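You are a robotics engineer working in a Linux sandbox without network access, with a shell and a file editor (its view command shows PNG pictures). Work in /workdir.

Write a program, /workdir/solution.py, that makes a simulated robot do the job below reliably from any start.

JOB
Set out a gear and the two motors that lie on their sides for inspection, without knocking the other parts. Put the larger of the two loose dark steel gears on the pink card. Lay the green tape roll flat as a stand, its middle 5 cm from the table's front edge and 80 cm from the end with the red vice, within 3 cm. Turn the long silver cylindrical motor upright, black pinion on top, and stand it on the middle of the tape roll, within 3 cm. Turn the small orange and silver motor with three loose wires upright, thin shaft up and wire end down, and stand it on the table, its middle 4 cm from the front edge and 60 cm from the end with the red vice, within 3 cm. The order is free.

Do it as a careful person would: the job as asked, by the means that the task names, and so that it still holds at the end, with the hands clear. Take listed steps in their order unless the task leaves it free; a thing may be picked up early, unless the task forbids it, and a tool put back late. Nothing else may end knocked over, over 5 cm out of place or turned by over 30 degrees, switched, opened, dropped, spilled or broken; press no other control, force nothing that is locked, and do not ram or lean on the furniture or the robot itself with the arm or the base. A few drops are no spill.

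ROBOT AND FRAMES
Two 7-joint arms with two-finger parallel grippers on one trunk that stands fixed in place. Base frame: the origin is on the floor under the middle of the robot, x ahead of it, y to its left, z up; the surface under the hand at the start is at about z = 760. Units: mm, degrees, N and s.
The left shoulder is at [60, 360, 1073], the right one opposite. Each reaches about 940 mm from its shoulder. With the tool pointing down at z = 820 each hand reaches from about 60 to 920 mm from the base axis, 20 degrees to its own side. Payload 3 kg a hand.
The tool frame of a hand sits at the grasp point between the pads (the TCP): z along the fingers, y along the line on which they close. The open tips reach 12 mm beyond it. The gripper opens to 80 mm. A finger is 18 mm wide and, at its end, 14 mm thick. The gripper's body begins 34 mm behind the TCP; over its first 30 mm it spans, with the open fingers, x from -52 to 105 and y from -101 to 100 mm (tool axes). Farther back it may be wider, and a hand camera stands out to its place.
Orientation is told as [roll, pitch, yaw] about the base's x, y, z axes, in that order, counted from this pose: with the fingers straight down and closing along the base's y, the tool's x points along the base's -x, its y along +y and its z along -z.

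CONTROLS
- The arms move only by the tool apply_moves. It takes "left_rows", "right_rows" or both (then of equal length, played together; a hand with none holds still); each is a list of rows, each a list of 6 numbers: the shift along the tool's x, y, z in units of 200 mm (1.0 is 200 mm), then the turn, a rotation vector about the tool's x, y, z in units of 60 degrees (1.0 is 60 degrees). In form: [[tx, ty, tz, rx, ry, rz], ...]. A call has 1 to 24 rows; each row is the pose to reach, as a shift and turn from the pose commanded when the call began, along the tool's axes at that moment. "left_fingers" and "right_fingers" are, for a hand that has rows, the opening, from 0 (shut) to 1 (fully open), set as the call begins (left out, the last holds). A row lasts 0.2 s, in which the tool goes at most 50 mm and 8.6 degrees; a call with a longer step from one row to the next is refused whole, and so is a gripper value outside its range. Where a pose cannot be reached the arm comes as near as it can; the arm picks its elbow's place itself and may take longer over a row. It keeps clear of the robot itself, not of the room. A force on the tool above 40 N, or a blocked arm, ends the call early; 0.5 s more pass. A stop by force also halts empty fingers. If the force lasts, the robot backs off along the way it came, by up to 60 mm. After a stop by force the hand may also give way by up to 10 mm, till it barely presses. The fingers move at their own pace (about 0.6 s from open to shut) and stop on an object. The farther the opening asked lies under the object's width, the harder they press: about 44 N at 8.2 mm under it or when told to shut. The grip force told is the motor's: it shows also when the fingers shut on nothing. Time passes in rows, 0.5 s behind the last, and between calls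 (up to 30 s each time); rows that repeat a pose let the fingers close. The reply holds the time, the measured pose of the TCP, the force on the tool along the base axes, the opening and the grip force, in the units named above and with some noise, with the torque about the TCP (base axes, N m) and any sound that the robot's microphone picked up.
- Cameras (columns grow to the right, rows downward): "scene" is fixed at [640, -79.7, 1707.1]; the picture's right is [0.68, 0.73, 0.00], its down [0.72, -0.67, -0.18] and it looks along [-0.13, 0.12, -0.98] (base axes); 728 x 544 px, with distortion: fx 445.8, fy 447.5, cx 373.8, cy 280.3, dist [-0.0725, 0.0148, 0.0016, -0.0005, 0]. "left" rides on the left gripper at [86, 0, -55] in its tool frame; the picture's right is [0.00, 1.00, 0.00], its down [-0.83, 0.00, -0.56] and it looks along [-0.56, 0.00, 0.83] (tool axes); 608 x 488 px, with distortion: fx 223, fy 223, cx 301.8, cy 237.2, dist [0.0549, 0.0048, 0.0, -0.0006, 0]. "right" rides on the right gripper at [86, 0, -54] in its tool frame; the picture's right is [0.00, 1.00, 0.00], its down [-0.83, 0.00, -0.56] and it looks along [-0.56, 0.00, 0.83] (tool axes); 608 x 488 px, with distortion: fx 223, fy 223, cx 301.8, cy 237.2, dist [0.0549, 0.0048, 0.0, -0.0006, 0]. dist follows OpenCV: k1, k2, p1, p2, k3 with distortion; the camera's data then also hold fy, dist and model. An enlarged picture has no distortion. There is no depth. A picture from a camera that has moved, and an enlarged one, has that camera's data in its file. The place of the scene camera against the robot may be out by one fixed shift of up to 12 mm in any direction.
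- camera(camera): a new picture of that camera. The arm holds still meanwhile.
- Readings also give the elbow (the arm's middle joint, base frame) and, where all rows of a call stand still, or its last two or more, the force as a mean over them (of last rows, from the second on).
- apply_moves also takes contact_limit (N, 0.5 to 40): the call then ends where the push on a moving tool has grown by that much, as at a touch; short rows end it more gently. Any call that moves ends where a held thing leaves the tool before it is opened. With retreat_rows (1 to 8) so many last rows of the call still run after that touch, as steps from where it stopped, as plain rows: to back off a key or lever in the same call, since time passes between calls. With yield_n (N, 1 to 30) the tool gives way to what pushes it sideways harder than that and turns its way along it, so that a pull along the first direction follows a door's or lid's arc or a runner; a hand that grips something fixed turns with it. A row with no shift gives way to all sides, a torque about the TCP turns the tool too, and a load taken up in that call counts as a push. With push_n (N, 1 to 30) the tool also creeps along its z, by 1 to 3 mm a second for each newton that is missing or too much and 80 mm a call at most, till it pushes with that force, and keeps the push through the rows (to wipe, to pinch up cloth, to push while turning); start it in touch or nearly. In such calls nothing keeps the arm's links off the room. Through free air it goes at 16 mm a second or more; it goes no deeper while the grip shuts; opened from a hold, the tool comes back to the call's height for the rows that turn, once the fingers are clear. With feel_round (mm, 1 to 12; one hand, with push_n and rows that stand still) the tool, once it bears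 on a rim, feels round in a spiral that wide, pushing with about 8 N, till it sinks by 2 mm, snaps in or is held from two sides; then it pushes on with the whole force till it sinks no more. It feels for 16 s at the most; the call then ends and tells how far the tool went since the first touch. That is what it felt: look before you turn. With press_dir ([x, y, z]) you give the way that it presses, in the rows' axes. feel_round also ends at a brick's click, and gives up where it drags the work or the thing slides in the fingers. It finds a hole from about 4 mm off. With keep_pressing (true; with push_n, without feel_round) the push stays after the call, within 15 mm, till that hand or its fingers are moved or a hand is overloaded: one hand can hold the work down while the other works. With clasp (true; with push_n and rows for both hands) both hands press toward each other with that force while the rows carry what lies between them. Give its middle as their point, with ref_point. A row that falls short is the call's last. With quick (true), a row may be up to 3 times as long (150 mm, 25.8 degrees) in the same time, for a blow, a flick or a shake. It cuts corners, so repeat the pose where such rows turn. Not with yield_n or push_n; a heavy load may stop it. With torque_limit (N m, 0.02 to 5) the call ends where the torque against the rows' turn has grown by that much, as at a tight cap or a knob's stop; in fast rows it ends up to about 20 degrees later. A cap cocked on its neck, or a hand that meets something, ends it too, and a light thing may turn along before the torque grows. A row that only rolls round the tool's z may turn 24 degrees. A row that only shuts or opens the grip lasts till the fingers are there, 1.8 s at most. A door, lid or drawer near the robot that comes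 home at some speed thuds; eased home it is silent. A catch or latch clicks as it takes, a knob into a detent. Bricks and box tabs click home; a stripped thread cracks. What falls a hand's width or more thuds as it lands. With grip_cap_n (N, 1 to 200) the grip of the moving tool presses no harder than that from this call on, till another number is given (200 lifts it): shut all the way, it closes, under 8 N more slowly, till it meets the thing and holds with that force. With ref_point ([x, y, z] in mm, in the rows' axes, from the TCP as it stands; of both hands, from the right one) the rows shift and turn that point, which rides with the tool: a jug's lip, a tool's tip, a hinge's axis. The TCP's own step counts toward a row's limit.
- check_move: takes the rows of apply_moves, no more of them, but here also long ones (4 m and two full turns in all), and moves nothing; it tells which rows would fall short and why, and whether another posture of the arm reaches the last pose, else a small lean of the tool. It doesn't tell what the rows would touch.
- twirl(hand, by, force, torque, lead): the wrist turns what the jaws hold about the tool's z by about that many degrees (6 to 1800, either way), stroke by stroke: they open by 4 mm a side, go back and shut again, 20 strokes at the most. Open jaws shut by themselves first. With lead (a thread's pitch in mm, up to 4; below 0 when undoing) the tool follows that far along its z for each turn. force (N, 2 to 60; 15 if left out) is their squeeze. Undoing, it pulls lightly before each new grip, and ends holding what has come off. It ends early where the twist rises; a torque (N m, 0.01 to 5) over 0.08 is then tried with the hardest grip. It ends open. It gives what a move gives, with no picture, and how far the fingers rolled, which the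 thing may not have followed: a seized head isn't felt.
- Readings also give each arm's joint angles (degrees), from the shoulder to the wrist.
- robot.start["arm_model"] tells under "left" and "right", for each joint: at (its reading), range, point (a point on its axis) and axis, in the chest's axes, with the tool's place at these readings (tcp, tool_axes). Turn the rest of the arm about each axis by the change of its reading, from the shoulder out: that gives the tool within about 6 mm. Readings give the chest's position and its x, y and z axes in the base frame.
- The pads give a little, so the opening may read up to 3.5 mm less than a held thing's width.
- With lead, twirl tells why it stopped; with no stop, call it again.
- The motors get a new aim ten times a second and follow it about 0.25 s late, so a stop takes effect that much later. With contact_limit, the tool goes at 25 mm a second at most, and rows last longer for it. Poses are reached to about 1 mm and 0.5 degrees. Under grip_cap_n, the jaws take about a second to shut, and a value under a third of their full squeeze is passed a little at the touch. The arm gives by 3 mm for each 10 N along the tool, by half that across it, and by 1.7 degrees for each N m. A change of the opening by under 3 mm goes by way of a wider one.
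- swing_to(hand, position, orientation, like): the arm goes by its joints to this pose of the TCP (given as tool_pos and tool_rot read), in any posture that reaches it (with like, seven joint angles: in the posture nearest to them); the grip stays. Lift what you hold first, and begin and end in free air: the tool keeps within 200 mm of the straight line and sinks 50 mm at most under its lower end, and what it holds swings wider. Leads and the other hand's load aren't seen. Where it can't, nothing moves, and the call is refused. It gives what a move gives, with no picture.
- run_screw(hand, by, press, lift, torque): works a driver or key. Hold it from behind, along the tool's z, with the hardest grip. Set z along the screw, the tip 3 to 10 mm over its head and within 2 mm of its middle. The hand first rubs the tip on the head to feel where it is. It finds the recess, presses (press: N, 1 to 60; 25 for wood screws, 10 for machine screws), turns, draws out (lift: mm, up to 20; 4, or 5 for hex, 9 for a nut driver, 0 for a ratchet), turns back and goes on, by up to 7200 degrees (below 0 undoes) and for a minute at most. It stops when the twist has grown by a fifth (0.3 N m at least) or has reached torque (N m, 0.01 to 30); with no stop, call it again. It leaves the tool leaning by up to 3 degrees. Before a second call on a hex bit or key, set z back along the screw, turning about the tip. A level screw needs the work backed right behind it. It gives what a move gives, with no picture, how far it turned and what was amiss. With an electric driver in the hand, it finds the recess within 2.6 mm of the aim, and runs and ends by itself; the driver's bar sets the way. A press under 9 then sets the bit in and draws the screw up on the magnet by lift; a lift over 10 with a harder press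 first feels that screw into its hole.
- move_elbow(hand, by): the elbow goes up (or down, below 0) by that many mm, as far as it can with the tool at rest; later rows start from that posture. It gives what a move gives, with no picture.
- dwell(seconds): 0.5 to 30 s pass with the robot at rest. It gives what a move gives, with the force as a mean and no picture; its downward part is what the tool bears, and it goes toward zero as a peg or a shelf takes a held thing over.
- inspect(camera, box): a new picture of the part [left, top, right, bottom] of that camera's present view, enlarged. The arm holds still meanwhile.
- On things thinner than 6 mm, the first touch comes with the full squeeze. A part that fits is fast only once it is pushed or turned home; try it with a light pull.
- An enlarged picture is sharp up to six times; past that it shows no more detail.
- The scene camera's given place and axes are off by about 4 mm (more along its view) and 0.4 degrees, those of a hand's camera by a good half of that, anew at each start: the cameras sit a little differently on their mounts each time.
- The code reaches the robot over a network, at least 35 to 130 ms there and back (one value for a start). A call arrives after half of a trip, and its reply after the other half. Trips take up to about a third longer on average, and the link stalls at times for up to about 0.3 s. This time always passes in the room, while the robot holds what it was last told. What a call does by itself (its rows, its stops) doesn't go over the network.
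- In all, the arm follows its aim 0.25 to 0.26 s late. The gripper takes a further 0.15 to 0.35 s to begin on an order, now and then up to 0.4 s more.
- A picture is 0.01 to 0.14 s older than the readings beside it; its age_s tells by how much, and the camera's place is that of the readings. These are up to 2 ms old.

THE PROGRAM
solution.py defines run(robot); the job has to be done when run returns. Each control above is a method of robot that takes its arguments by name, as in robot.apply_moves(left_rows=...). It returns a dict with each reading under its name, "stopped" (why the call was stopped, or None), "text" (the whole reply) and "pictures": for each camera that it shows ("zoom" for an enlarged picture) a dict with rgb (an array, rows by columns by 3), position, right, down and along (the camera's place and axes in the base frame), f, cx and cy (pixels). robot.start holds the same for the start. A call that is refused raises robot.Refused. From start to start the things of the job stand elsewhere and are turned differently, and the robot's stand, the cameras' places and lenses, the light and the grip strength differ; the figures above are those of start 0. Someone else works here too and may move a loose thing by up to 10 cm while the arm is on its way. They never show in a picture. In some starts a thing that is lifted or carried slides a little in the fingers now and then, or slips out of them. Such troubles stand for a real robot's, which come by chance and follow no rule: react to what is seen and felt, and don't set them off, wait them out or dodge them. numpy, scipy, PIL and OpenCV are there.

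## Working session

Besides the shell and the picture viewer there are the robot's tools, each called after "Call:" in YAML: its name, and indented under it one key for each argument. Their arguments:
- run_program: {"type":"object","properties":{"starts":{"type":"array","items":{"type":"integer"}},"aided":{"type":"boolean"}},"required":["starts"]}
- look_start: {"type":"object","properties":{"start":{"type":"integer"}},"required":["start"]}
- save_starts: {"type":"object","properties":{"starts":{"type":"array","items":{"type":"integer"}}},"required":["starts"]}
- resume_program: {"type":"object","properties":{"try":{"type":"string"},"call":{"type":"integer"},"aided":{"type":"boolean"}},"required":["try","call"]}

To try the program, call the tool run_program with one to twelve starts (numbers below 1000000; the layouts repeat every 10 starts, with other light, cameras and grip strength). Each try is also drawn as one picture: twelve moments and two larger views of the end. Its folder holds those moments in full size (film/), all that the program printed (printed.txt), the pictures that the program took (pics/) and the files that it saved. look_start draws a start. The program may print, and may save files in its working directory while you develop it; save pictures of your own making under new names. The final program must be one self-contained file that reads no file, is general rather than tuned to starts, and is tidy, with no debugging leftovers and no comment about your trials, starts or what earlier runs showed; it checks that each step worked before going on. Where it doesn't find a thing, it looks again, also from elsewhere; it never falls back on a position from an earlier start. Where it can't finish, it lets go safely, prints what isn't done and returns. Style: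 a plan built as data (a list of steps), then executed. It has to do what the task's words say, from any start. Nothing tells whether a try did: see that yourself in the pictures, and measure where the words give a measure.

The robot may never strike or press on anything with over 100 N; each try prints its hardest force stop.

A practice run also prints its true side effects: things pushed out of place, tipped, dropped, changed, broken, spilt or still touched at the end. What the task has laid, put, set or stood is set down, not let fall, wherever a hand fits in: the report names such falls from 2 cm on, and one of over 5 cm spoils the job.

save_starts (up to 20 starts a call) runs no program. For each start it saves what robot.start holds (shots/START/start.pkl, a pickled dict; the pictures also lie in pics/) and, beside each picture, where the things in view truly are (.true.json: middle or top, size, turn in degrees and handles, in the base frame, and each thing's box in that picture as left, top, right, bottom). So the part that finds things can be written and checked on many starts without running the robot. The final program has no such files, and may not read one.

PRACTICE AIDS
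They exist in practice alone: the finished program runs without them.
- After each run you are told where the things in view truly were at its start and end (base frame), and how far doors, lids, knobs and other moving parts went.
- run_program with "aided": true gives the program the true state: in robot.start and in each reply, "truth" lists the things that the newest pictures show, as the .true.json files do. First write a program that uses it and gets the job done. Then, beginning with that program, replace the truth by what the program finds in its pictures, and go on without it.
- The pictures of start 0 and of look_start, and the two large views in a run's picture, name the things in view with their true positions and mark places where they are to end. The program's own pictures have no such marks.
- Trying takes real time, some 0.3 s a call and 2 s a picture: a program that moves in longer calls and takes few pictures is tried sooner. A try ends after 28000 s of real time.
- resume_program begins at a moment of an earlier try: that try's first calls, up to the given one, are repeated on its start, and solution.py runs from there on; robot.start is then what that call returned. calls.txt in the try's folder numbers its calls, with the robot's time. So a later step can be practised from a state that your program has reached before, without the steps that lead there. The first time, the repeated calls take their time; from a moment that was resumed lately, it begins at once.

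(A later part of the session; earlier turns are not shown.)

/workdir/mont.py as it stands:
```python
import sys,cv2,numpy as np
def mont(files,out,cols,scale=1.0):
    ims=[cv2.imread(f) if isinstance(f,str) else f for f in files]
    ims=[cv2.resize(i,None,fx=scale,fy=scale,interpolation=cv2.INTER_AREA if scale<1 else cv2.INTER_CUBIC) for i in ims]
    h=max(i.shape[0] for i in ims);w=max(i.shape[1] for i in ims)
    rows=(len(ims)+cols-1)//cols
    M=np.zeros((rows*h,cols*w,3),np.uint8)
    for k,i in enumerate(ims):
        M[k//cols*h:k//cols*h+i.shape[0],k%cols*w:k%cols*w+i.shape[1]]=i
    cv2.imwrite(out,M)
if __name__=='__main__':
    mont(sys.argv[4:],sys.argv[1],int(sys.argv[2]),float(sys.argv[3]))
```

Call:
run_program:
  starts: [9]
  aided: true

```text
start 9: the program ran to its end; ended at 23 s after 30 calls; force stops 0; side effects: none; picture: runs/003_start9/film.png
truly, at the start (base frame, mm): large spur gear middle [565.0, 91.0, 768.0], turned 41.0 degrees; index card middle [670.0, 170.0, 760.0], turned -90.0 degrees; insulating tape middle [607.0, -75.0, 769.0], turned -69.0 degrees; table front strip top [530.0, -150.0, 760.0], turned -90.0 degrees; brushed motor middle [724.0, -31.0, 779.0], turned 91.0 degrees; brushless motor middle [755.0, 32.0, 775.0], turned 177.0 degrees; rubber stamp middle [720.0, 280.0, 794.0], turned -90.0 degrees; hollow-ended pulley middle [738.0, -151.0, 790.0], turned to 0.0 degrees (shut 0.0, open 360.0); five-way motor plug middle [712.0, -166.0, 764.0], turned -13.0 degrees; motor lead middle [717.0, -194.0, 766.0]; parts scale tare button middle [834.0, 395.0, 779.0], slid to -0.0 (shut 0.0, open 2.0); ferrite-lead round stepper motor middle [740.0, -151.0, 770.0], turned -91.0 degrees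; pinion middle [743.0, -229.0, 790.0], turned to -0.0 degrees (shut 0.0, open 360.0); brass-pinion round stepper motor middle [742.0, -228.0, 771.0], turned -146.0 degrees; pinion middle [760.0, -30.0, 779.0], turned to -0.0 degrees (shut 0.0, open 360.0); phase wire middle [717.0, 30.0, 767.0]
truly, at the end (base frame, mm): large spur gear middle [565.0, 91.0, 768.0], turned 41.0 degrees; index card middle [670.0, 170.0, 760.0], turned -90.0 degrees; insulating tape middle [607.0, -75.0, 769.0], turned -69.0 degrees; table front strip top [530.0, -150.0, 760.0], turned -90.0 degrees; brushed motor middle [724.0, -31.0, 779.0], turned 91.0 degrees; brushless motor middle [755.0, 32.0, 775.0], turned 177.0 degrees; five-way motor plug middle [712.0, -166.0, 764.0], turned -13.0 degrees; hollow-ended pulley middle [738.0, -151.0, 790.0], turned to 0.0 degrees (shut 0.0, open 360.0); motor lead middle [717.0, -194.0, 766.0]; ferrite-lead round stepper motor middle [740.0, -151.0, 770.0], turned -91.0 degrees; pinion middle [743.0, -229.0, 790.0], turned to -0.0 degrees (shut 0.0, open 360.0); brass-pinion round stepper motor middle [742.0, -228.0, 771.0], turned -146.0 degrees; motor lead middle [771.0, -145.0, 771.0]; pinion middle [760.0, -30.0, 779.0], turned to -0.0 degrees (shut 0.0, open 360.0); phase wire middle [717.0, 30.0, 767.0]; rubber stamp middle [720.0, 280.0, 794.0], turned -90.0 degrees
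truly, parts that move: hollow-ended pulley turns from 0 (shut) to 360 (open) degrees: 0 at the start, 0 to 0 on the way, 0 at the end; parts scale tare button slides from 0 (shut) to 2 (open) mm: -0 at the start, -0 to -0 on the way, -0 at the end; pinion turns from 0 (shut) to 360 (open) degrees: -0 at the start, -0 to -0 on the way, -0 at the end; pinion turns from 0 (shut) to 360 (open) degrees: -0 at the start, -0 to -0 on the way, -0 at the end; pinion turns from 0 (shut) to 360 (open) degrees: -0 at the start, -0 to -0 on the way, -0 at the end; motor bell turns from 0 (shut) to 360 (open) degrees: 0.1 at the start, 0.1 to 0.1 on the way, 0.1 at the end; brass gear turns from 0 (shut) to 360 (open) degrees: 0 at the start, 0 to 0 on the way, 0 at the end; large flanged pulley turns from 0 (shut) to 360 (open) degrees: 0 at the start, 0 to 0 on the way, 0 at the end
size': [37.0, 37.0, 61.0], 'yaw': 91.0, 'tilt': 90, 'foot_top_z': [760.0, 797.0]}
T {'name': 'brushless motor', 'centre': [755.0, 32.0, 775.0], 'size': [30.0, 30.0, 8.0], 'yaw': 177.0, 'tilt': 92, 'foot_top_z': [760.0, 790.0]}
T {'name': 'phase wire', 'centre': [717.0, 30.0, 767.0], 'corners': [[743.0, 34.0, 777.0], [743.0, 34.0, 777.0], [690.0, 27.0, 761.0], [690.0, 27.0, 761.0]], 'top_z': 778.0}
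T {'name': 'pinion', 'centre': [760.0, -30.0, 779.0], 'moves': 'turns', 'axis': [1.0, 0.02, 0.0], 'pivot': [752.0, -30.0, 779.0], 'now': -0.0, 'shut_open': [0.0, 360.0]}
T {'name': 'phase wire', 'centre': [717.0, 35.0, 766.0], 'corners': [[743.0, 34.0, 775.0], [743.0, 34.0, 775.0], [691.0, 36.0, 761.0], [691.0, 36.0, 761.0]], 'top_z': 775.0}
T {'name': 'phase wire', 'centre': [717.0, 40.0, 765.0], 'corners': [[743.0, 34.0, 772.0], [691.0, 44.0, 762.0], [691.0, 44.0, 762.0], [743.0, 34.0, 772.0]], 'top_z': 772.0}
T {'name': 'motor bell', 'centre': [756.0, 50.0, 774.0], 'moves': 'turns', 'axis': [0.04, 1.0, -0.03], 'pivot': [755.0, 30.0, 775.0], 'now': 0.1, 'shut_open': [0.0, 360.0]}
T {'name': 'brass gear', 'centre': [825.0, -25.0, 818.0], 'moves': 'turns', 'axis': [0.0, 0.0, 1.0], 'pivot': [825.0, -25.0, 799.0], 'now': 0.0, 'shut_open': [0.0, 360.0]}
T {'name': 'six-pin plug', 'centre': [768.0, 11.0, 764.0], 'size': [17.0, 7.0, 14.0], 'yaw': -29.0, 'tilt': 89, 'foot_top_z': [760.0, 767.0]}
T {'name': 'large flanged pulley', 'centre': [824.0, 31.0, 814.0], 'moves': 'turns', 'axis': [0.0, 0.0, 1.0], 'pivot': [824.0, 31.0, 801.0], 'now': 0.0, 'shut_open': [0.0, 360.0]}
T {'name': 'motor lead', 'centre': [778.0, 27.0, 764.0], 'corners': [[788.0, 31.0, 766.0], [781.0, 32.0, 763.0], [771.0, 17.0, 764.0], [771.0, 17.0, 764.0]], 'top_z': 766.0}
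T {'name': 'black-pulley large stepper motor', 'centre': [821.0, 31.0, 781.0], 'size': [56.0, 64.0, 43.0], 'yaw': -90.0, 'tilt': 0, 'foot_top_z': [760.0, 803.0]}
T {'name': 'brass-gear large stepper motor', 'centre': [825.0, -25.0, 780.0], 'size': [56.0, 56.0, 41.0], 'yaw': -90.0, 'tilt': 0, 'foot_top_z': [760.0, 801.0]}
T {'name': 'motor shaft', 'centre': [883.0, 43.0, 810.0], 'moves': 'turns', 'axis': [0.0, 0.0, 1.0], 'pivot': [883.0, 43.0, 799.0], 'now': -0.0, 'shut_open': [0.0, 360.0]}
T {'name': 'table front strip', 'top': [530.0, -150.0, 760.0], 'size': [1200.0, 230.0], 'yaw': -90.0}
T {'name': 'rubber stamp', 'centre': [720.0, 280.0, 794.0], 'size': [56.0, 26.0, 68.0], 'yaw': -90.0, 'tilt': 0, 'foot_top_z': [760.0, 828.0]}
```

```bash
cd /workdir; r=runs/003_start9; grep ^move $r/printed.txt | cut -c1-170; python3 mont.py v/a.png 3 1 $r/{z_top,z_side,z_side2,g_side,g_front,g_front2}.png
```

```text
move left [ 500  420 1050] -> [500.5, 420.0, 1050.6] [-0.1, -0.1, -0.1] [-1.4, -16.5, -6.1, 139.7, -1.9, 56.6, -6.3] None 80.1 [-0.2, -0.5, -0.6] 1.6 []
move right [700   0 900] -> [699.5, -1.1, 900.4] [-0.1, 0.1, 0.0] [25.8, 43.7, 4.7, 79.0, -3.9, 57.6, 31.3] None 80.1 [-0.2, -0.9, -0.5] 3.7 []
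move right [740  30 890] -> [741.4, 30.4, 892.4] [0.0, 0.0, 0.0] [27.4, 58.0, 4.4, 54.7, -4.1, 67.5, 31.3] None 80.1 [0.6, 0.1, 1.4] 5.5 []
move right [720  90 880] -> [718.6, 90.9, 876.3] [-0.1, 0.1, -90.2] [42.7, 66.0, -19.0, 44.6, 18.4, 71.6, 118.9] None 80.1 [-0.6, 0.1, -0.5] 8.9 []
move right [ 500 -150 1000] -> [502.0, -150.9, 1000.4] [0.1, -0.1, 0.2] [47.7, -5.2, -22.3, 135.5, -2.6, 49.3, 27.0] None 80.1 [-0.3, -0.1, -0.2] 13.0 []
move left [720 130 860] -> [717.9, 129.6, 859.0] [-0.3, -29.8, -79.9] [4.4, 38.3, 13.0, 100.6, 35.3, 34.5, -94.3] None 80.1 [0.5, 0.3, 0.6] 15.8 []
move left [ 500  150 1000] -> [499.8, 150.8, 997.8] [1.3, -56.1, -91.0] [-17.5, -4.2, 27.8, 142.2, 74.3, 60.0, -131.6] None 80.1 [-0.3, -0.4, -0.5] 18.1 []
move left [ 500  150 1050] -> [500.7, 150.5, 1049.9] [-1.0, -56.1, -89.0] [-17.5, -10.2, 26.3, 140.4, 71.3, 65.7, -123.7] None 80.1 [-0.2, 0.0, -0.8] 19.1 []
move right [ 500 -150 1000] -> [498.6, -148.8, 999.8] [0.1, -0.1, 90.4] [49.8, -5.5, -24.0, 135.7, -2.8, 49.4, -62.6] None 36.4 [-0.3, 0.0, -0.7] 22.3 []
```

View /workdir/v/a.png

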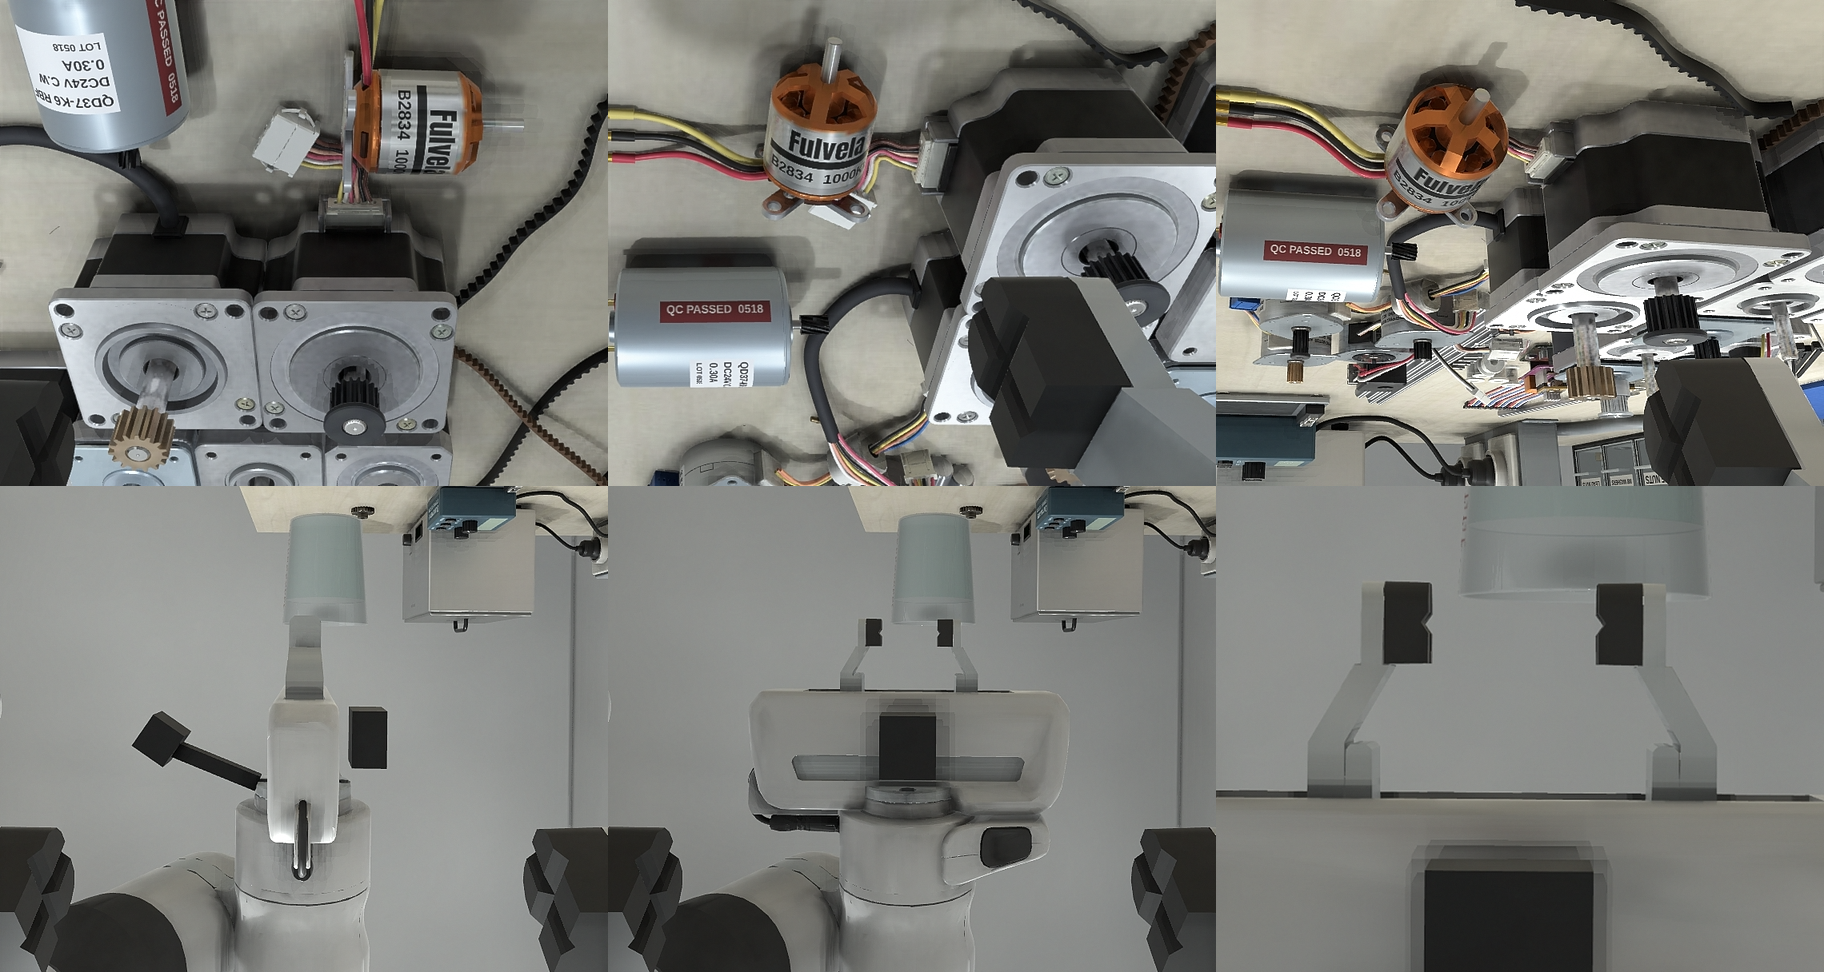

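```bash
cd /workdir; cat > base1.py <<'E'
import numpy as np, cv2, pickle
from scipy.spatial.transform import Rotation as Rot
R0=np.diag([-1.,1,-1]); UP=np.array([0,0,1.])
def rpy(r,p,y): return Rot.from_euler('xyz',[r,p,y],degrees=True).as_matrix()@R0
def proj(pic,P):
    d=np.array(P)-pic['position']; x=d@pic['right']/(d@pic['along']); y=d@pic['down']/(d@pic['along'])
    k=pic.get('dist',[0,0]); r=x*x+y*y; g=1+k[0]*r+k[1]*r*r
    return pic['f']*x*g+pic['cx'],pic['f']*y*g+pic['cy']
SH={'left':np.array([60,360,1073.]),'right':np.array([60,-360,1073.])}
def stretch(h,p,R):
    f=p-210*R[:,2]-SH[h]; a=f@R[:,2]; return np.hypot(a,np.sqrt(f@f-a*a)-88)
class B:
    def __init__(s,robot):
        s.r=robot; s.st=robot.start; s.n=0; s.mount={}
        for h in SH:
            if h in s.st.get('pictures',{}): c=s.st['pictures'][h]
            else: c=robot.camera(camera=h)['pictures'][h]
            if h+'_tool_pos' not in s.st: s.st=robot.dwell(seconds=0.5)
            p,R=s.pose(h); s.mount[h]=dict(c,position=R.T@(c['position']-p),**{k:R.T@c[k] for k in('right','down','along')})
    def pose(s,h):
        R=rpy(*s.st[h+'_tool_rot']); return np.array(s.st[h+'_tool_pos'])+3*R[:,2],R
    def move(s,h,p,R=None,step=30,ang=5.5,gap=None,**k):
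        p0,Ra=s.pose(h); R=Ra if R is None else R; p=np.array(p,float)
        w=Rot.from_matrix(Ra.T@R).as_rotvec(degrees=True)
        n=int(max(2,np.ceil(np.linalg.norm(p-p0)/step),np.ceil(np.linalg.norm(w)/ang)))
        if n>23:
            s.move(h,(p+p0)/2,Ra@Rot.from_rotvec(w/2,degrees=True).as_matrix(),step,ang,gap,**k)
            return s.move(h,p,R,step,ang,gap,**k) if not s.st['stopped'] else None
        rows=[]
        for i in range(1,n+2):
            t=min(i/n,1); t=t if 'contact_limit' in k else t*t*(3-2*t)
            Rt=Ra@Rot.from_rotvec(w*t,degrees=True).as_matrix()
            rows.append(list(np.r_[Ra.T@((p-p0)*t-3*Rt[:,2]+3*Ra[:,2])/200,w*t/60]))
        if gap is not None: k[h+'_fingers']=gap/80
        s.st=s.r.apply_moves(**{h+'_rows':rows},**k); s.log(h,p)
    def log(s,h,p):
        print('move',h,np.round(p),'->',np.round(s.pose(h)[0],1),s.st[h+'_tool_rot'],s.st[h+'_joint angles'],s.st['stopped'],s.st[h+'_finger_gap'],s.st[h+'_grip_force'],s.st[h+'_ft_force'],s.st['time_s'],[l for l in s.st['text'].split('\n') if not l.startswith(('left_','right_','chest','time_s','right joints','left joints'))])
    def grip(s,h,gap,n=3,**k):
        s.st=s.r.apply_moves(**{h+'_rows':[[0]*6]*n,h+'_fingers':gap/80},**k); s.log(h,[gap])
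    def zoom(s,h,P,size,name):
        p,R=s.pose(h); m=s.mount[h]; pic=dict(m,position=p+R@m['position'],**{k:R@m[k] for k in('right','down','along')})
        u,v=proj(pic,P); half=max(41,size*223/((np.array(P)-pic['position'])@pic['along']))
        o=s.r.inspect(camera=h,box=[max(0,int(u-half)),max(0,int(v-half)),min(608,int(u+half)),min(488,int(v+half))])
        cv2.imwrite(name+'.png',o['pictures']['zoom']['rgb'][...,::-1]); return o
    def truth(s,name,h='right'):
        T=s.r.camera(camera=h)['truth']
        if not any(t['name']==name for t in T): T=s.r.camera(camera='scene')['truth']
        t=[t for t in T if t['name']==name][0]; print('TRUTH',t,[u for u in T if u['name'] in('motor bell','phase wire','pinion') and 'centre' in t and np.linalg.norm(np.subtract(u['centre'],t['centre']))<50])
        return np.array(t.get('centre',t.get('top')))
E
cat base1.py > solution.py; cat >> solution.py <<'E'
def run(robot):
    b=B(robot)
    strip=[t for t in robot.start['truth'] if t['name']=='table front strip'][0]['top']
    X,Y=strip[0]-130,strip[1]+880
    def pick(h,p,R,gap,**k):
        b.move(h,p+90*UP,R,gap=gap); b.move(h,p-35*R[:,2],R); b.move(h,p,R,step=5,contact_limit=6); b.grip(h,0,**k)
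    def put(h,p,R,gap):
        b.move(h,p+6*UP,R); b.move(h,p-6*UP,R,step=1.5,contact_limit=3); b.grip(h,gap)
        b.move(h,b.pose(h)[0]-45*R[:,2],R); b.move(h,b.pose(h)[0]+50*UP,R)
    g=b.truth('large spur gear','left'); c=b.truth('index card','left')
    R=rpy(0,0,0); g[2]=771; c[2]=771
    pick('left',g,R,75); b.move('left',g+25*UP); b.move('left',c+25*UP); put('left',c,R,70); b.truth('large spur gear','left')
    b.move('left',[450,400,1050],R)
    t=b.truth('insulating tape'); t[2]=772; T=np.array([X+50,Y-800,772])
    pick('right',t,R,80); b.move('right',t+15*UP); b.move('right',T+15*UP); put('right',T,R,80); T=b.truth('insulating tape')
    m=b.truth('brushed motor'); m[2]=779
    R=next(R for R in [rpy(0,-a,1) for a in range(10,32,2)] if stretch('right',m,R)<710)
    S=np.array([X+130,-330,779])
    pick('right',m,R,55); b.move('right',m+15*UP); b.move('right',[X+170,m[1],794]); b.move('right',[X+170,S[1],794]); b.move('right',S+15*UP); put('right',S,R,55); b.truth('brushed motor')
    k=b.truth('brushless motor'); k=k+[0.8,20,0]; k[2]=777.5
    R=next(R for R in [rpy(0,-a,-2.5) for a in range(20,42,1)] if stretch('right',k,R)<716)
    S2=np.array([X+110,Y-600,777.5])
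    pick('right',k,R,62); b.truth('brushless motor');b.zoom('right',k,50,'k_held'); b.move('right',k+15*UP); b.move('right',[X+160,k[1]-30,794]); b.move('right',S2+15*UP); put('right',S2,R,62); k=b.truth('brushless motor')
    b.zoom('right',k,60,'k_staged')
    b.move('right',[500,-300,950],rpy(0,0,0)); b.truth('brushed motor')
E
```

```text
(no output)
```

Call:
run_program:
  starts: [2]
  aided: true

```text
start 2: the program ran to its end; ended at 89 s after 62 calls; force stops 1, the hardest at 40 N; side effects: none; picture: runs/004_start2/film.png
truly, at the start (base frame, mm): large spur gear middle [557.0, 165.0, 768.0], turned -47.0 degrees; index card middle [778.0, 70.0, 760.0], turned -85.0 degrees; insulating tape middle [666.0, -231.0, 769.0], turned -173.0 degrees; table front strip top [630.0, -200.0, 760.0], turned -90.0 degrees; brushed motor middle [824.0, -81.0, 779.0], turned 91.0 degrees; brushless motor middle [855.0, -18.0, 775.0], turned 177.0 degrees; rubber stamp middle [820.0, 230.0, 794.0], turned -90.0 degrees; vice jaw middle [500.0, 590.0, 830.0], slid to 0.0 (shut 0.0, open 80.0); parts scale tare button middle [934.0, 345.0, 779.0], slid to -0.0 (shut 0.0, open 2.0)
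truly, at the end (base frame, mm): large spur gear middle [780.0, 70.0, 768.0], turned -47.0 degrees; index card middle [778.0, 70.0, 760.0], turned -85.0 degrees; insulating tape middle [550.0, -120.0, 769.0], turned -173.0 degrees; table front strip top [630.0, -200.0, 760.0], turned -90.0 degrees; brushed motor middle [629.0, -331.0, 779.0], turned 91.0 degrees; brushless motor middle [609.0, 62.0, 775.0], turned 178.0 degrees; vice jaw middle [500.0, 590.0, 830.0], slid to 0.0 (shut 0.0, open 80.0); motor lead middle [817.0, -244.0, 766.0]; five-way motor plug middle [812.0, -216.0, 764.0], turned -13.0 degrees; pinion middle [843.0, -279.0, 790.0], turned to -0.0 degrees (shut 0.0, open 360.0); brass-pinion round stepper motor middle [842.0, -278.0, 771.0], turned -146.0 degrees; hollow-ended pulley middle [838.0, -201.0, 790.0], turned to 0.0 degrees (shut 0.0, open 360.0); ferrite-lead round stepper motor middle [840.0, -201.0, 770.0], turned -91.0 degrees; phase wire middle [571.0, 60.0, 767.0]; phase wire middle [571.0, 65.0, 766.0]; phase wire middle [571.0, 70.0, 765.0]
truly, parts that move: vice jaw slides from 0 (shut) to 80 (open) mm: 0 at the start, 0 to 0 on the way, 0 at the end; parts scale tare button slides from 0 (shut) to 2 (open) mm: -0 at the start, -0 to -0 on the way, -0 at the end; motor bell turns from 0 (shut) to 360 (open) degrees: 0.1 at the start, 0.1 to 0.4 on the way, 0.4 at the end; large flanged pulley turns from 0 (shut) to 360 (open) degrees: 0 at the start, 0 to 0 on the way, 0 at the end; brass gear turns from 0 (shut) to 360 (open) degrees: 0 at the start, 0 to 0 on the way, 0 at the end; hollow-ended pulley turns from 0 (shut) to 360 (open) degrees: 0 at the start, 0 to 0 on the way, 0 at the end; pinion turns from 0 (shut) to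 360 (open) degrees: -0 at the start, -0 to -0 on the way, -0 at the end; pinion turns from 0 (shut) to 360 (open) degrees: -0 at the start, -0 to -0 on the way, -0 at the end
so far: 1, the hardest at 40 N']
move right [610.  80. 784.] -> [609.5  80.4 783.3] [0.2, -32.3, -2.6] [65.8, 50.1, -28.8, 104.2, -21.6, 9.4, 73.7] None 48.3 25.8 [0.3, 0.3, -1.6] 79.3 ['stops so far: 1, the hardest at 40 N']
move right [610.  80. 772.] -> [609.9  81.1 776.6] [0.1, -31.6, -2.5] [64.8, 50.7, -27.7, 103.3, -21.2, 9.8, 73.0] stopped in row 7 (right hand): the force on the tool changed by as much as was asked; the commanded pose now lies on the row's line, as far along as the tool got 48.3 25.5 [0.4, -0.5, 0.3] 81.3 ['stops so far: 1, the hardest at 40 N', "stopped in row 7 (right hand): the force on the tool changed by as much as was asked; the commanded pose now lies on the row's line, as far along as the tool got"]
move right [62] -> [610.6  81.9 776.7] [0.1, -31.6, -2.5] [64.7, 50.8, -27.6, 103.1, -21.2, 9.9, 73.0] None 62.1 0.2 [0.6, -0.7, -0.2] 82.8 ['stops so far: 1, the hardest at 40 N']
move right [587.  83. 815.] -> [585.8  82.5 814.6] [-0.2, -32.1, -2.3] [69.9, 44.3, -30.8, 109.5, -22.5, 11.1, 74.3] None 62.1 0.1 [0.1, 0.0, -0.1] 84.0 ['stops so far: 1, the hardest at 40 N']
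move right [586.  83. 865.] -> [586.4  82.7 866. ] [-0.2, -32.1, -2.3] [70.5, 37.6, -31.2, 111.2, -22.9, 15.5, 71.7] None 62.1 0.2 [-0.3, 0.0, 0.6] 85.2 ['stops so far: 1, the hardest at 40 N']
TRUTH {'name': 'brushless motor', 'centre': [609.0, 62.0, 775.0], 'size': [30.0, 30.0, 8.0], 'yaw': 178.0, 'tilt': 92, 'foot_top_z': [760.0, 790.0]} [{'name': 'motor bell', 'centre': [610.0, 80.0, 774.0], 'moves': 'turns', 'axis': [0.03, 1.0, -0.03], 'pivot': [609.0, 60.0, 775.0], 'now': 0.4, 'shut_open': [0.0, 360.0]}, {'name': 'phase wire', 'centre': [571.0, 60.0, 767.0], 'corners': [[597.0, 64.0, 777.0], [597.0, 64.0, 777.0], [544.0, 56.0, 761.0], [544.0, 56.0, 761.0]], 'top_z': 778.0}, {'name': 'phase wire', 'centre': [571.0, 65.0, 766.0], 'corners': [[597.0, 64.0, 775.0], [544.0, 66.0, 761.0], [544.0, 66.0, 761.0], [597.0, 64.0, 775.0]], 'top_z': 775.0}, {'name': 'phase wire', 'centre': [571.0, 70.0, 765.0], 'corners': [[597.0, 64.0, 772.0], [545.0, 75.0, 762.0], [545.0, 75.0, 762.0], [597.0, 64.0, 772.0]], 'top_z': 772.0}]
move right [ 500. -300.  950.] -> [ 496.3 -302.6  946.4] [0.4, -0.3, -0.2] [34.2, -8.4, -27.2, 147.4, -5.4, 39.9, 11.5] None 62.1 0.0 [0.1, 0.9, -0.5] 88.9 ['stops so far: 1, the hardest at 40 N']
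TRUTH {'name': 'brushed motor', 'centre': [629.0, -331.0, 779.0], 'size': [37.0, 37.0, 61.0], 'yaw': 91.0, 'tilt': 90, 'foot_top_z': [760.0, 797.0]} []
```

```bash
cd /workdir; r=runs/004_start2; sed "s/\['stops so far.*//; s/the force on the tool changed.*tool got/F/" $r/printed.txt | cut -c1-190 | head -58; python3 mont.py v/a.png 2 1 $r/{k_held,k_staged}.png
```

```text
TRUTH {'name': 'large spur gear', 'centre': [557.0, 165.0, 768.0], 'size': [52.0, 52.0, 16.0], 'yaw': -47.0, 'tilt': 0, 'foot_top_z': [760.0, 776.0]} []
TRUTH {'name': 'index card', 'centre': [778.0, 70.0, 760.0], 'size': [127.0, 76.0, 0.0], 'yaw': -85.0, 'tilt': 0, 'foot_top_z': [760.0, 760.0]} []
move left [557. 165. 861.] -> [557.2 165.4 861.4] [0.0, 0.0, 0.0] [14.1, 17.0, 7.0, 130.8, -3.8, 32.4, 24.1] None 74.7 0.1 [-0.1, 0.4, -0.3] 2.5 []
move left [557. 165. 806.] -> [558.5 165.  808.5] [0.0, 0.0, 0.0] [14.9, 24.3, 5.9, 129.7, -5.5, 26.1, 25.2] None 74.7 0.1 [0.6, 0.0, -1.1] 3.7 []
move left [557. 165. 771.] -> [556.3 165.2 769.4] [0.0, 0.0, 0.0] [15.8, 29.8, 4.8, 128.8, -6.5, 21.5, 26.1] stopped in row 9 (left hand): the force on the tool passed its limit at 40 N (the
move left [0] -> [556.3 165.1 769.4] [0.0, 0.0, 0.0] [15.8, 29.8, 4.8, 128.8, -6.5, 21.5, 26.1] None 51.7 26.7 [0.6, 0.0, -0.3] 8.4 
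move left [557. 165. 796.] -> [557.1 164.  796.7] [0.0, 0.0, 0.0] [15.4, 25.9, 5.5, 129.6, -5.8, 24.7, 25.6] None 51.7 25.6 [-0.1, -0.1, -0.9] 9.6 
move left [778.  70. 796.] -> [776.   69.7 794.1] [0.0, 0.0, 0.0] [19.1, 62.5, 4.8, 60.9, -5.1, 56.8, 24.2] None 51.7 26.5 [-0.4, 1.4, -0.8] 12.2 
move left [778.  70. 777.] -> [779.8  71.3 778.8] [0.0, 0.0, 0.0] [19.1, 65.2, 4.7, 58.3, -5.1, 56.6, 23.9] None 51.7 25.9 [1.3, -0.8, -0.5] 13.6 
move left [778.  70. 765.] -> [778.9  70.2 769.8] [0.0, 0.0, 0.0] [19.3, 66.3, 4.6, 57.7, -5.1, 56.2, 24.0] stopped in row 9 (left hand): F 51.7 26.5 [-0.4, -0.4, 0.0] 15.9 
move left [70] -> [778.9  70.2 769.8] [0.0, 0.0, 0.0] [19.3, 66.3, 4.6, 57.7, -5.1, 56.2, 24.0] None 70.4 0.0 [0.9, -0.5, -0.3] 17.3 
move left [779.  70. 815.] -> [778.1  70.3 814. ] [0.0, 0.0, 0.0] [19.1, 60.9, 4.8, 60.9, -4.9, 58.4, 24.0] None 70.4 0.1 [0.4, -0.9, 0.1] 18.5 
move left [778.  70. 864.] -> [778.   69.7 864.3] [0.0, -0.1, 0.0] [19.0, 56.2, 4.9, 61.8, -4.6, 62.1, 24.0] None 70.4 0.1 [-0.1, -0.1, -0.7] 19.6 
TRUTH {'name': 'large spur gear', 'centre': [780.0, 70.0, 768.0], 'size': [52.0, 52.0, 16.0], 'yaw': -47.0, 'tilt': 0, 'foot_top_z': [760.0, 776.0]} []
move left [ 450.  400. 1050.] -> [ 448.7  402.  1050.4] [0.0, -0.1, 0.0] [-0.9, -26.5, -5.1, 148.3, -2.6, 58.1, -4.0] None 70.4 0.1 [0.5, -0.4, 0.3] 23.9 
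TRUTH {'name': 'insulating tape', 'centre': [666.0, -231.0, 769.0], 'size': [62.0, 62.0, 19.0], 'yaw': -173.0, 'tilt': 0, 'foot_top_z': [760.0, 779.0]} []
move right [ 666. -231.  862.] -> [ 665.7 -229.9  862.2] [0.0, 0.0, 0.0] [7.6, 28.2, 4.7, 111.9, -3.5, 40.1, 14.4] None 79.9 0.0 [-0.1, 0.2, 0.5] 26.7 
move right [ 666. -231.  807.] -> [ 666.9 -232.2  805.9] [0.0, 0.0, 0.0] [7.9, 34.7, 4.1, 111.0, -4.1, 34.5, 14.6] None 79.9 0.0 [0.1, -0.3, -0.2] 27.9 
move right [ 666. -231.  772.] -> [ 665.9 -230.9  773.1] [0.0, 0.0, 0.0] [8.3, 38.7, 3.7, 110.1, -4.4, 31.4, 15.0] None 79.9 0.1 [0.7, -0.9, 0.1] 30.1 
move right [0] -> [ 665.9 -230.9  773.1] [0.0, 0.0, 0.0] [8.3, 38.7, 3.7, 110.1, -4.4, 31.4, 15.0] None 61.1 25.7 [0.0, 0.5, 0.5] 32.2 
move right [ 666. -231.  787.] -> [ 665.7 -230.8  786.5] [0.0, 0.0, 0.0] [8.2, 37.0, 3.8, 110.6, -4.3, 32.6, 14.9] None 61.1 26.6 [0.5, 0.3, -0.5] 33.4 
move right [ 550. -120.  787.] -> [ 549.1 -118.8  786.5] [0.0, 0.0, 0.0] [20.9, 28.6, 4.8, 127.0, -5.5, 24.7, 30.1] None 61.1 26.3 [-0.5, -1.0, 0.1] 35.3 
move right [ 550. -120.  778.] -> [ 550.2 -121.8  777.2] [0.0, 0.0, 0.0] [20.8, 29.8, 4.6, 126.8, -5.7, 23.6, 30.0] None 61.1 25.4 [-0.2, -0.2, -1.3] 36.5 
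move right [ 550. -120.  766.] -> [ 550.1 -120.1  773.4] [0.0, 0.0, 0.0] [21.0, 30.5, 4.5, 126.4, -5.8, 23.2, 30.2] stopped in row 6 (right hand): F 61.1 26.0 [0.3, -0.2, -0.1] 38.2 
move right [80] -> [ 550.1 -120.1  773.4] [0.0, 0.0, 0.0] [21.0, 30.5, 4.5, 126.4, -5.8, 23.3, 30.2] None 79.8 0.1 [0.3, -0.5, -0.3] 39.6 
move right [ 550. -120.  818.] -> [ 552.7 -122.5  818.9] [0.0, 0.0, 0.0] [20.0, 24.2, 5.4, 127.6, -4.7, 28.4, 29.0] None 79.8 0.0 [0.2, 0.5, 0.3] 40.8 
move right [ 553. -122.  869.] -> [ 551.7 -119.6  869.3] [0.0, 0.0, 0.0] [19.6, 17.7, 6.3, 127.9, -3.4, 34.5, 28.5] None 79.8 0.1 [0.6, -0.2, -0.1] 42.0 
TRUTH {'name': 'insulating tape', 'centre': [550.0, -120.0, 769.0], 'size': [62.0, 62.0, 19.0], 'yaw': -173.0, 'tilt': 0, 'foot_top_z': [760.0, 779.0]} []
TRUTH {'name': 'brushed motor', 'centre': [824.0, -81.0, 779.0], 'size': [37.0, 37.0, 61.0], 'yaw': 91.0, 'tilt': 90, 'foot_top_z': [760.0, 797.0]} []
move right [824. -81. 869.] -> [824.  -83.3 868.4] [-0.1, -9.7, 0.8] [19.1, 59.1, 2.4, 58.3, -6.6, 53.6, 22.9] None 54.9 0.0 [-0.3, -0.6, 0.6] 44.9 
move right [818. -81. 813.] -> [816.  -79.4 812.3] [0.1, -10.3, 1.3] [19.6, 62.3, 2.1, 61.1, -7.1, 47.0, 23.5] None 54.9 0.0 [-0.6, 0.0, 0.0] 46.1 
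move right [824. -81. 779.] -> [825.3 -80.8 780.6] [0.1, -10.2, 0.8] [19.5, 69.0, 1.9, 53.4, -6.8, 48.1, 23.4] None 54.9 0.1 [-0.1, -0.1, -0.9] 48.2 
move right [0] -> [825.3 -80.9 780.7] [0.0, -10.2, 0.8] [19.5, 69.0, 1.9, 53.4, -6.8, 48.1, 23.4] None 36.9 25.9 [0.2, 0.1, 0.1] 49.8 
move right [824. -81. 794.] -> [824.5 -82.  793.4] [0.1, -10.2, 0.7] [19.4, 66.9, 1.9, 55.3, -6.8, 48.3, 23.4] None 36.9 25.6 [-0.3, -0.3, -1.5] 51.0 
move right [670. -81. 794.] -> [670.4 -83.3 793.6] [0.0, -9.8, 0.8] [24.4, 40.5, 0.1, 105.5, -9.3, 25.3, 31.9] None 36.9 25.6 [-0.1, -0.6, -2.1] 53.0 
move right [ 670. -330.  794.] -> [ 669.5 -326.   794.4] [0.0, -9.8, 0.8] [-0.5, 33.2, 3.2, 120.1, -6.7, 17.0, 7.4] None 36.9 26.2 [-0.2, 1.1, -2.5] 55.5 
move right [ 630. -330.  794.] -> [ 629.3 -330.9  792.5] [0.0, -9.9, 0.7] [-0.7, 29.2, 2.9, 128.6, -7.0, 12.5, 7.6] None 36.9 25.6 [0.6, -0.9, -2.6] 56.7 
move right [ 630. -330.  785.] -> [ 630.1 -329.9  784.9] [-0.2, -10.2, 1.3] [-0.1, 30.4, 2.3, 128.3, -7.5, 11.2, 7.7] None 36.9 25.7 [-0.3, -0.3, -2.2] 57.9 
move right [ 630. -330.  773.] -> [ 630.6 -331.2  781. ] [0.1, -9.8, 1.2] [-0.8, 31.0, 2.8, 127.8, -7.2, 11.5, 7.2] stopped in row 5 (right hand): F 36.9 26.7 [0.2, 0.5, -2.1] 59.4 
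move right [55] -> [ 630.6 -331.2  781. ] [0.1, -9.8, 1.2] [-0.8, 31.0, 2.8, 127.8, -7.2, 11.5, 7.1] None 54.9 0.1 [-0.4, 0.0, -0.4] 61.0 
move right [ 623. -331.  825.] -> [ 621.3 -333.   826.3] [-0.2, -10.2, 0.8] [-1.3, 23.4, 3.4, 131.6, -6.5, 14.9, 7.1] None 54.9 0.0 [-0.3, -0.6, -1.2] 62.2 
move right [ 621. -333.  876.] -> [ 623.6 -331.3  876.8] [0.1, -9.9, 0.8] [-2.5, 16.7, 5.1, 131.7, -4.4, 21.8, 5.5] None 54.9 0.1 [0.8, -0.4, 0.6] 63.3 
TRUTH {'name': 'brushed motor', 'centre': [629.0, -331.0, 779.0], 'size': [37.0, 37.0, 61.0], 'yaw': 91.0, 'tilt': 90, 'foot_top_z': [760.0, 797.0]} []
TRUTH {'name': 'brushless motor', 'centre': [855.0, -18.0, 775.0], 'size': [30.0, 30.0, 8.0], 'yaw': 177.0, 'tilt': 92, 'foot_top_z': [760.0, 790.0]} []
move right [856.   2. 868.] -> [852.7   4.6 868.4] [0.1, -32.0, -2.2] [30.7, 66.1, -8.5, 53.3, -14.9, 33.8, 41.8] None 62.1 0.0 [0.2, -0.1, 0.2] 67.0 
move right [837.   3. 807.] -> [837.1   2.5 807.6] [0.1, -32.0, -2.7] [32.1, 69.2, -10.3, 57.1, -15.8, 27.7, 45.7] None 62.1 0.0 [-0.1, 0.1, 0.0] 68.4 
move right [856.   2. 778.] -> [857.1   1.4 776.5] [0.1, -31.9, -2.7] [29.3, 82.7, -9.0, 36.2, -13.8, 34.6, 42.6] None 62.1 0.0 [-0.4, -0.9, 0.0] 70.8 
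move right [0] -> [857.8   2.2 776.6] [0.1, -32.0, -2.7] [29.2, 83.6, -8.9, 34.6, -13.7, 35.3, 42.4] None 48.3 25.8 [-0.5, -0.2, -0.2] 72.9 
TRUTH {'name': 'brushless motor', 'centre': [856.0, -18.0, 775.0], 'size': [30.0, 30.0, 8.0], 'yaw': 178.0, 'tilt': 92, 'foot_top_z': [760.0, 790.0]} [{'name': 'motor bell', 'centre': [856.0
move right [856.   2. 792.] -> [856.2   1.7 792.1] [0.1, -31.9, -2.7] [29.8, 78.5, -9.1, 41.9, -14.2, 33.2, 42.9] None 48.3 25.9 [0.4, -0.3, -0.2] 74.2 
move right [660. -28. 794.] -> [659.2 -31.6 795. ] [-0.3, -32.1, -2.3] [55.3, 45.8, -28.7, 111.5, -22.9, 1.5, 64.1] None 48.3 26.1 [-0.7, -0.1, -0.1] 76.4 
move right [610.  80. 792.] -> [609.7  80.4 792.5] [-0.3, -32.1, -2.3] [65.7, 48.7, -28.5, 104.5, -21.8, 10.7, 72.9] None 48.3 26.0 [-0.6, 0.5, -1.5] 78.2 
move right [610.  80. 784.] -> [609.5  80.4 783.3] [0.2, -32.3, -2.6] [65.8, 50.1, -28.8, 104.2, -21.6, 9.4, 73.7] None 48.3 25.8 [0.3, 0.3, -1.6] 79.3 
move right [610.  80. 772.] -> [609.9  81.1 776.6] [0.1, -31.6, -2.5] [64.8, 50.7, -27.7, 103.3, -21.2, 9.8, 73.0] stopped in row 7 (right hand): F 48.3 25.5 [0.4, -0.5, 0.3] 81.3 
move right [62] -> [610.6  81.9 776.7] [0.1, -31.6, -2.5] [64.7, 50.8, -27.6, 103.1, -21.2, 9.9, 73.0] None 62.1 0.2 [0.6, -0.7, -0.2] 82.8 
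move right [587.  83. 815.] -> [585.8  82.5 814.6] [-0.2, -32.1, -2.3] [69.9, 44.3, -30.8, 109.5, -22.5, 11.1, 74.3] None 62.1 0.1 [0.1, 0.0, -0.1] 84.0 
move right [586.  83. 865.] -> [586.4  82.7 866. ] [-0.2, -32.1, -2.3] [70.5, 37.6, -31.2, 111.2, -22.9, 15.5, 71.7] None 62.1 0.2 [-0.3, 0.0, 0.6] 85.2 
TRUTH {'name': 'brushless motor', 'centre': [609.0, 62.0, 775.0], 'size': [30.0, 30.0, 8.0], 'yaw': 178.0, 'tilt': 92, 'foot_top_z': [760.0, 790.0]} [{'name': 'motor bell', 'centre': [610.0,
```

View /workdir/v/a.png

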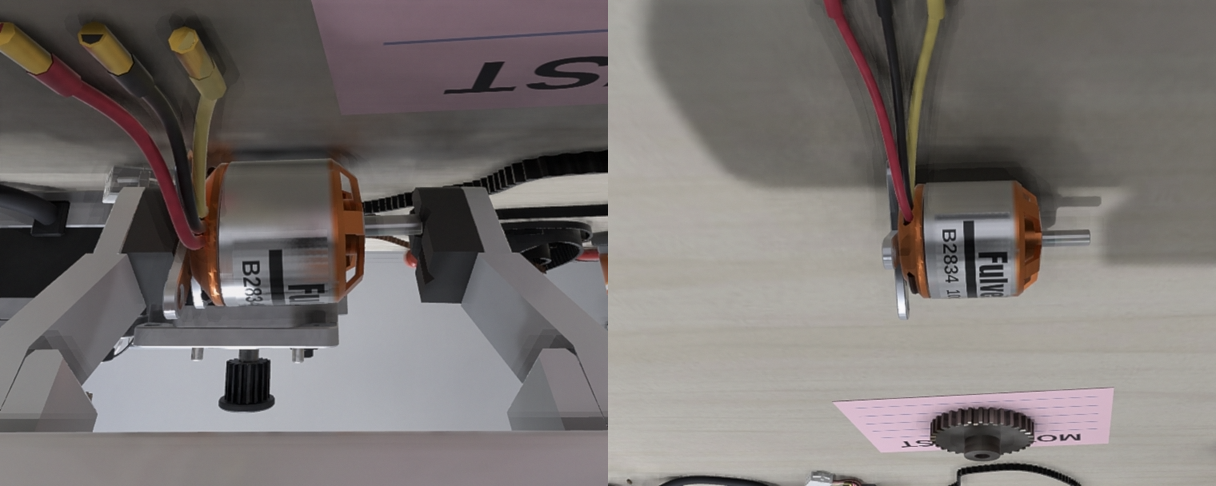

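```bash
cd /workdir; grep -m1 "passed its limit" runs/004_start2/printed.txt | cut -c100-700; cat base1.py > solution.py; cat >> solution.py <<'E'
def run(robot):
    st=robot.start
    p=np.array(st['right_tool_pos']); 
    def mv(d,n,hold=0,**k):
        nonlocal p
        d=np.array(d,float); p=p+d
        rows=[list(R0.T@d*min(1,(i+1)/n)/200)+[0,0,0] for i in range(n+hold)]
        o=robot.apply_moves(right_rows=rows,**k); print(d,n,hold,k,'err',np.round(np.array(o['right_tool_pos'])-p,1),o['right_tool_rot'],o['right_ft_force'],o.get('right_mean force'),o['stopped'],o['time_s'])
        return np.array(o['right_tool_pos'])-p
    for d in ([100,0,-200],[0,50,0],[0,0,-30],[30,0,0]):
        mv(d,8); mv([0,0,0],2); mv([0,0,0],2); mv([0.5,0,0],2); mv([0,1,0],2); mv([0,0,-2],2); mv([0,0,-2],2);mv([0,0,5],2); mv([0,0,-10],4); mv([0,0,10],4,3);mv([0,0,-10],10,0,contact_limit=3)
    for i in range(3):
        mv([0,0,-20],20,0,contact_limit=1.5);mv([0,0,20],4,0,contact_limit=2)
E
```

```text
.5, 26.1] stopped in row 9 (left hand): the force on the tool passed its limit at 40 N (the readings are from after the stop); the commanded pose is now the measured one 74.7 0.0 [0.2, 0.8, 0.3] 6.2 ['stops so far: 1, the hardest at 40 N', 'stopped in row 9 (left hand): the force on the tool passed its limit at 40 N (the readings are from after the stop); the commanded pose is now the measured one']
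```

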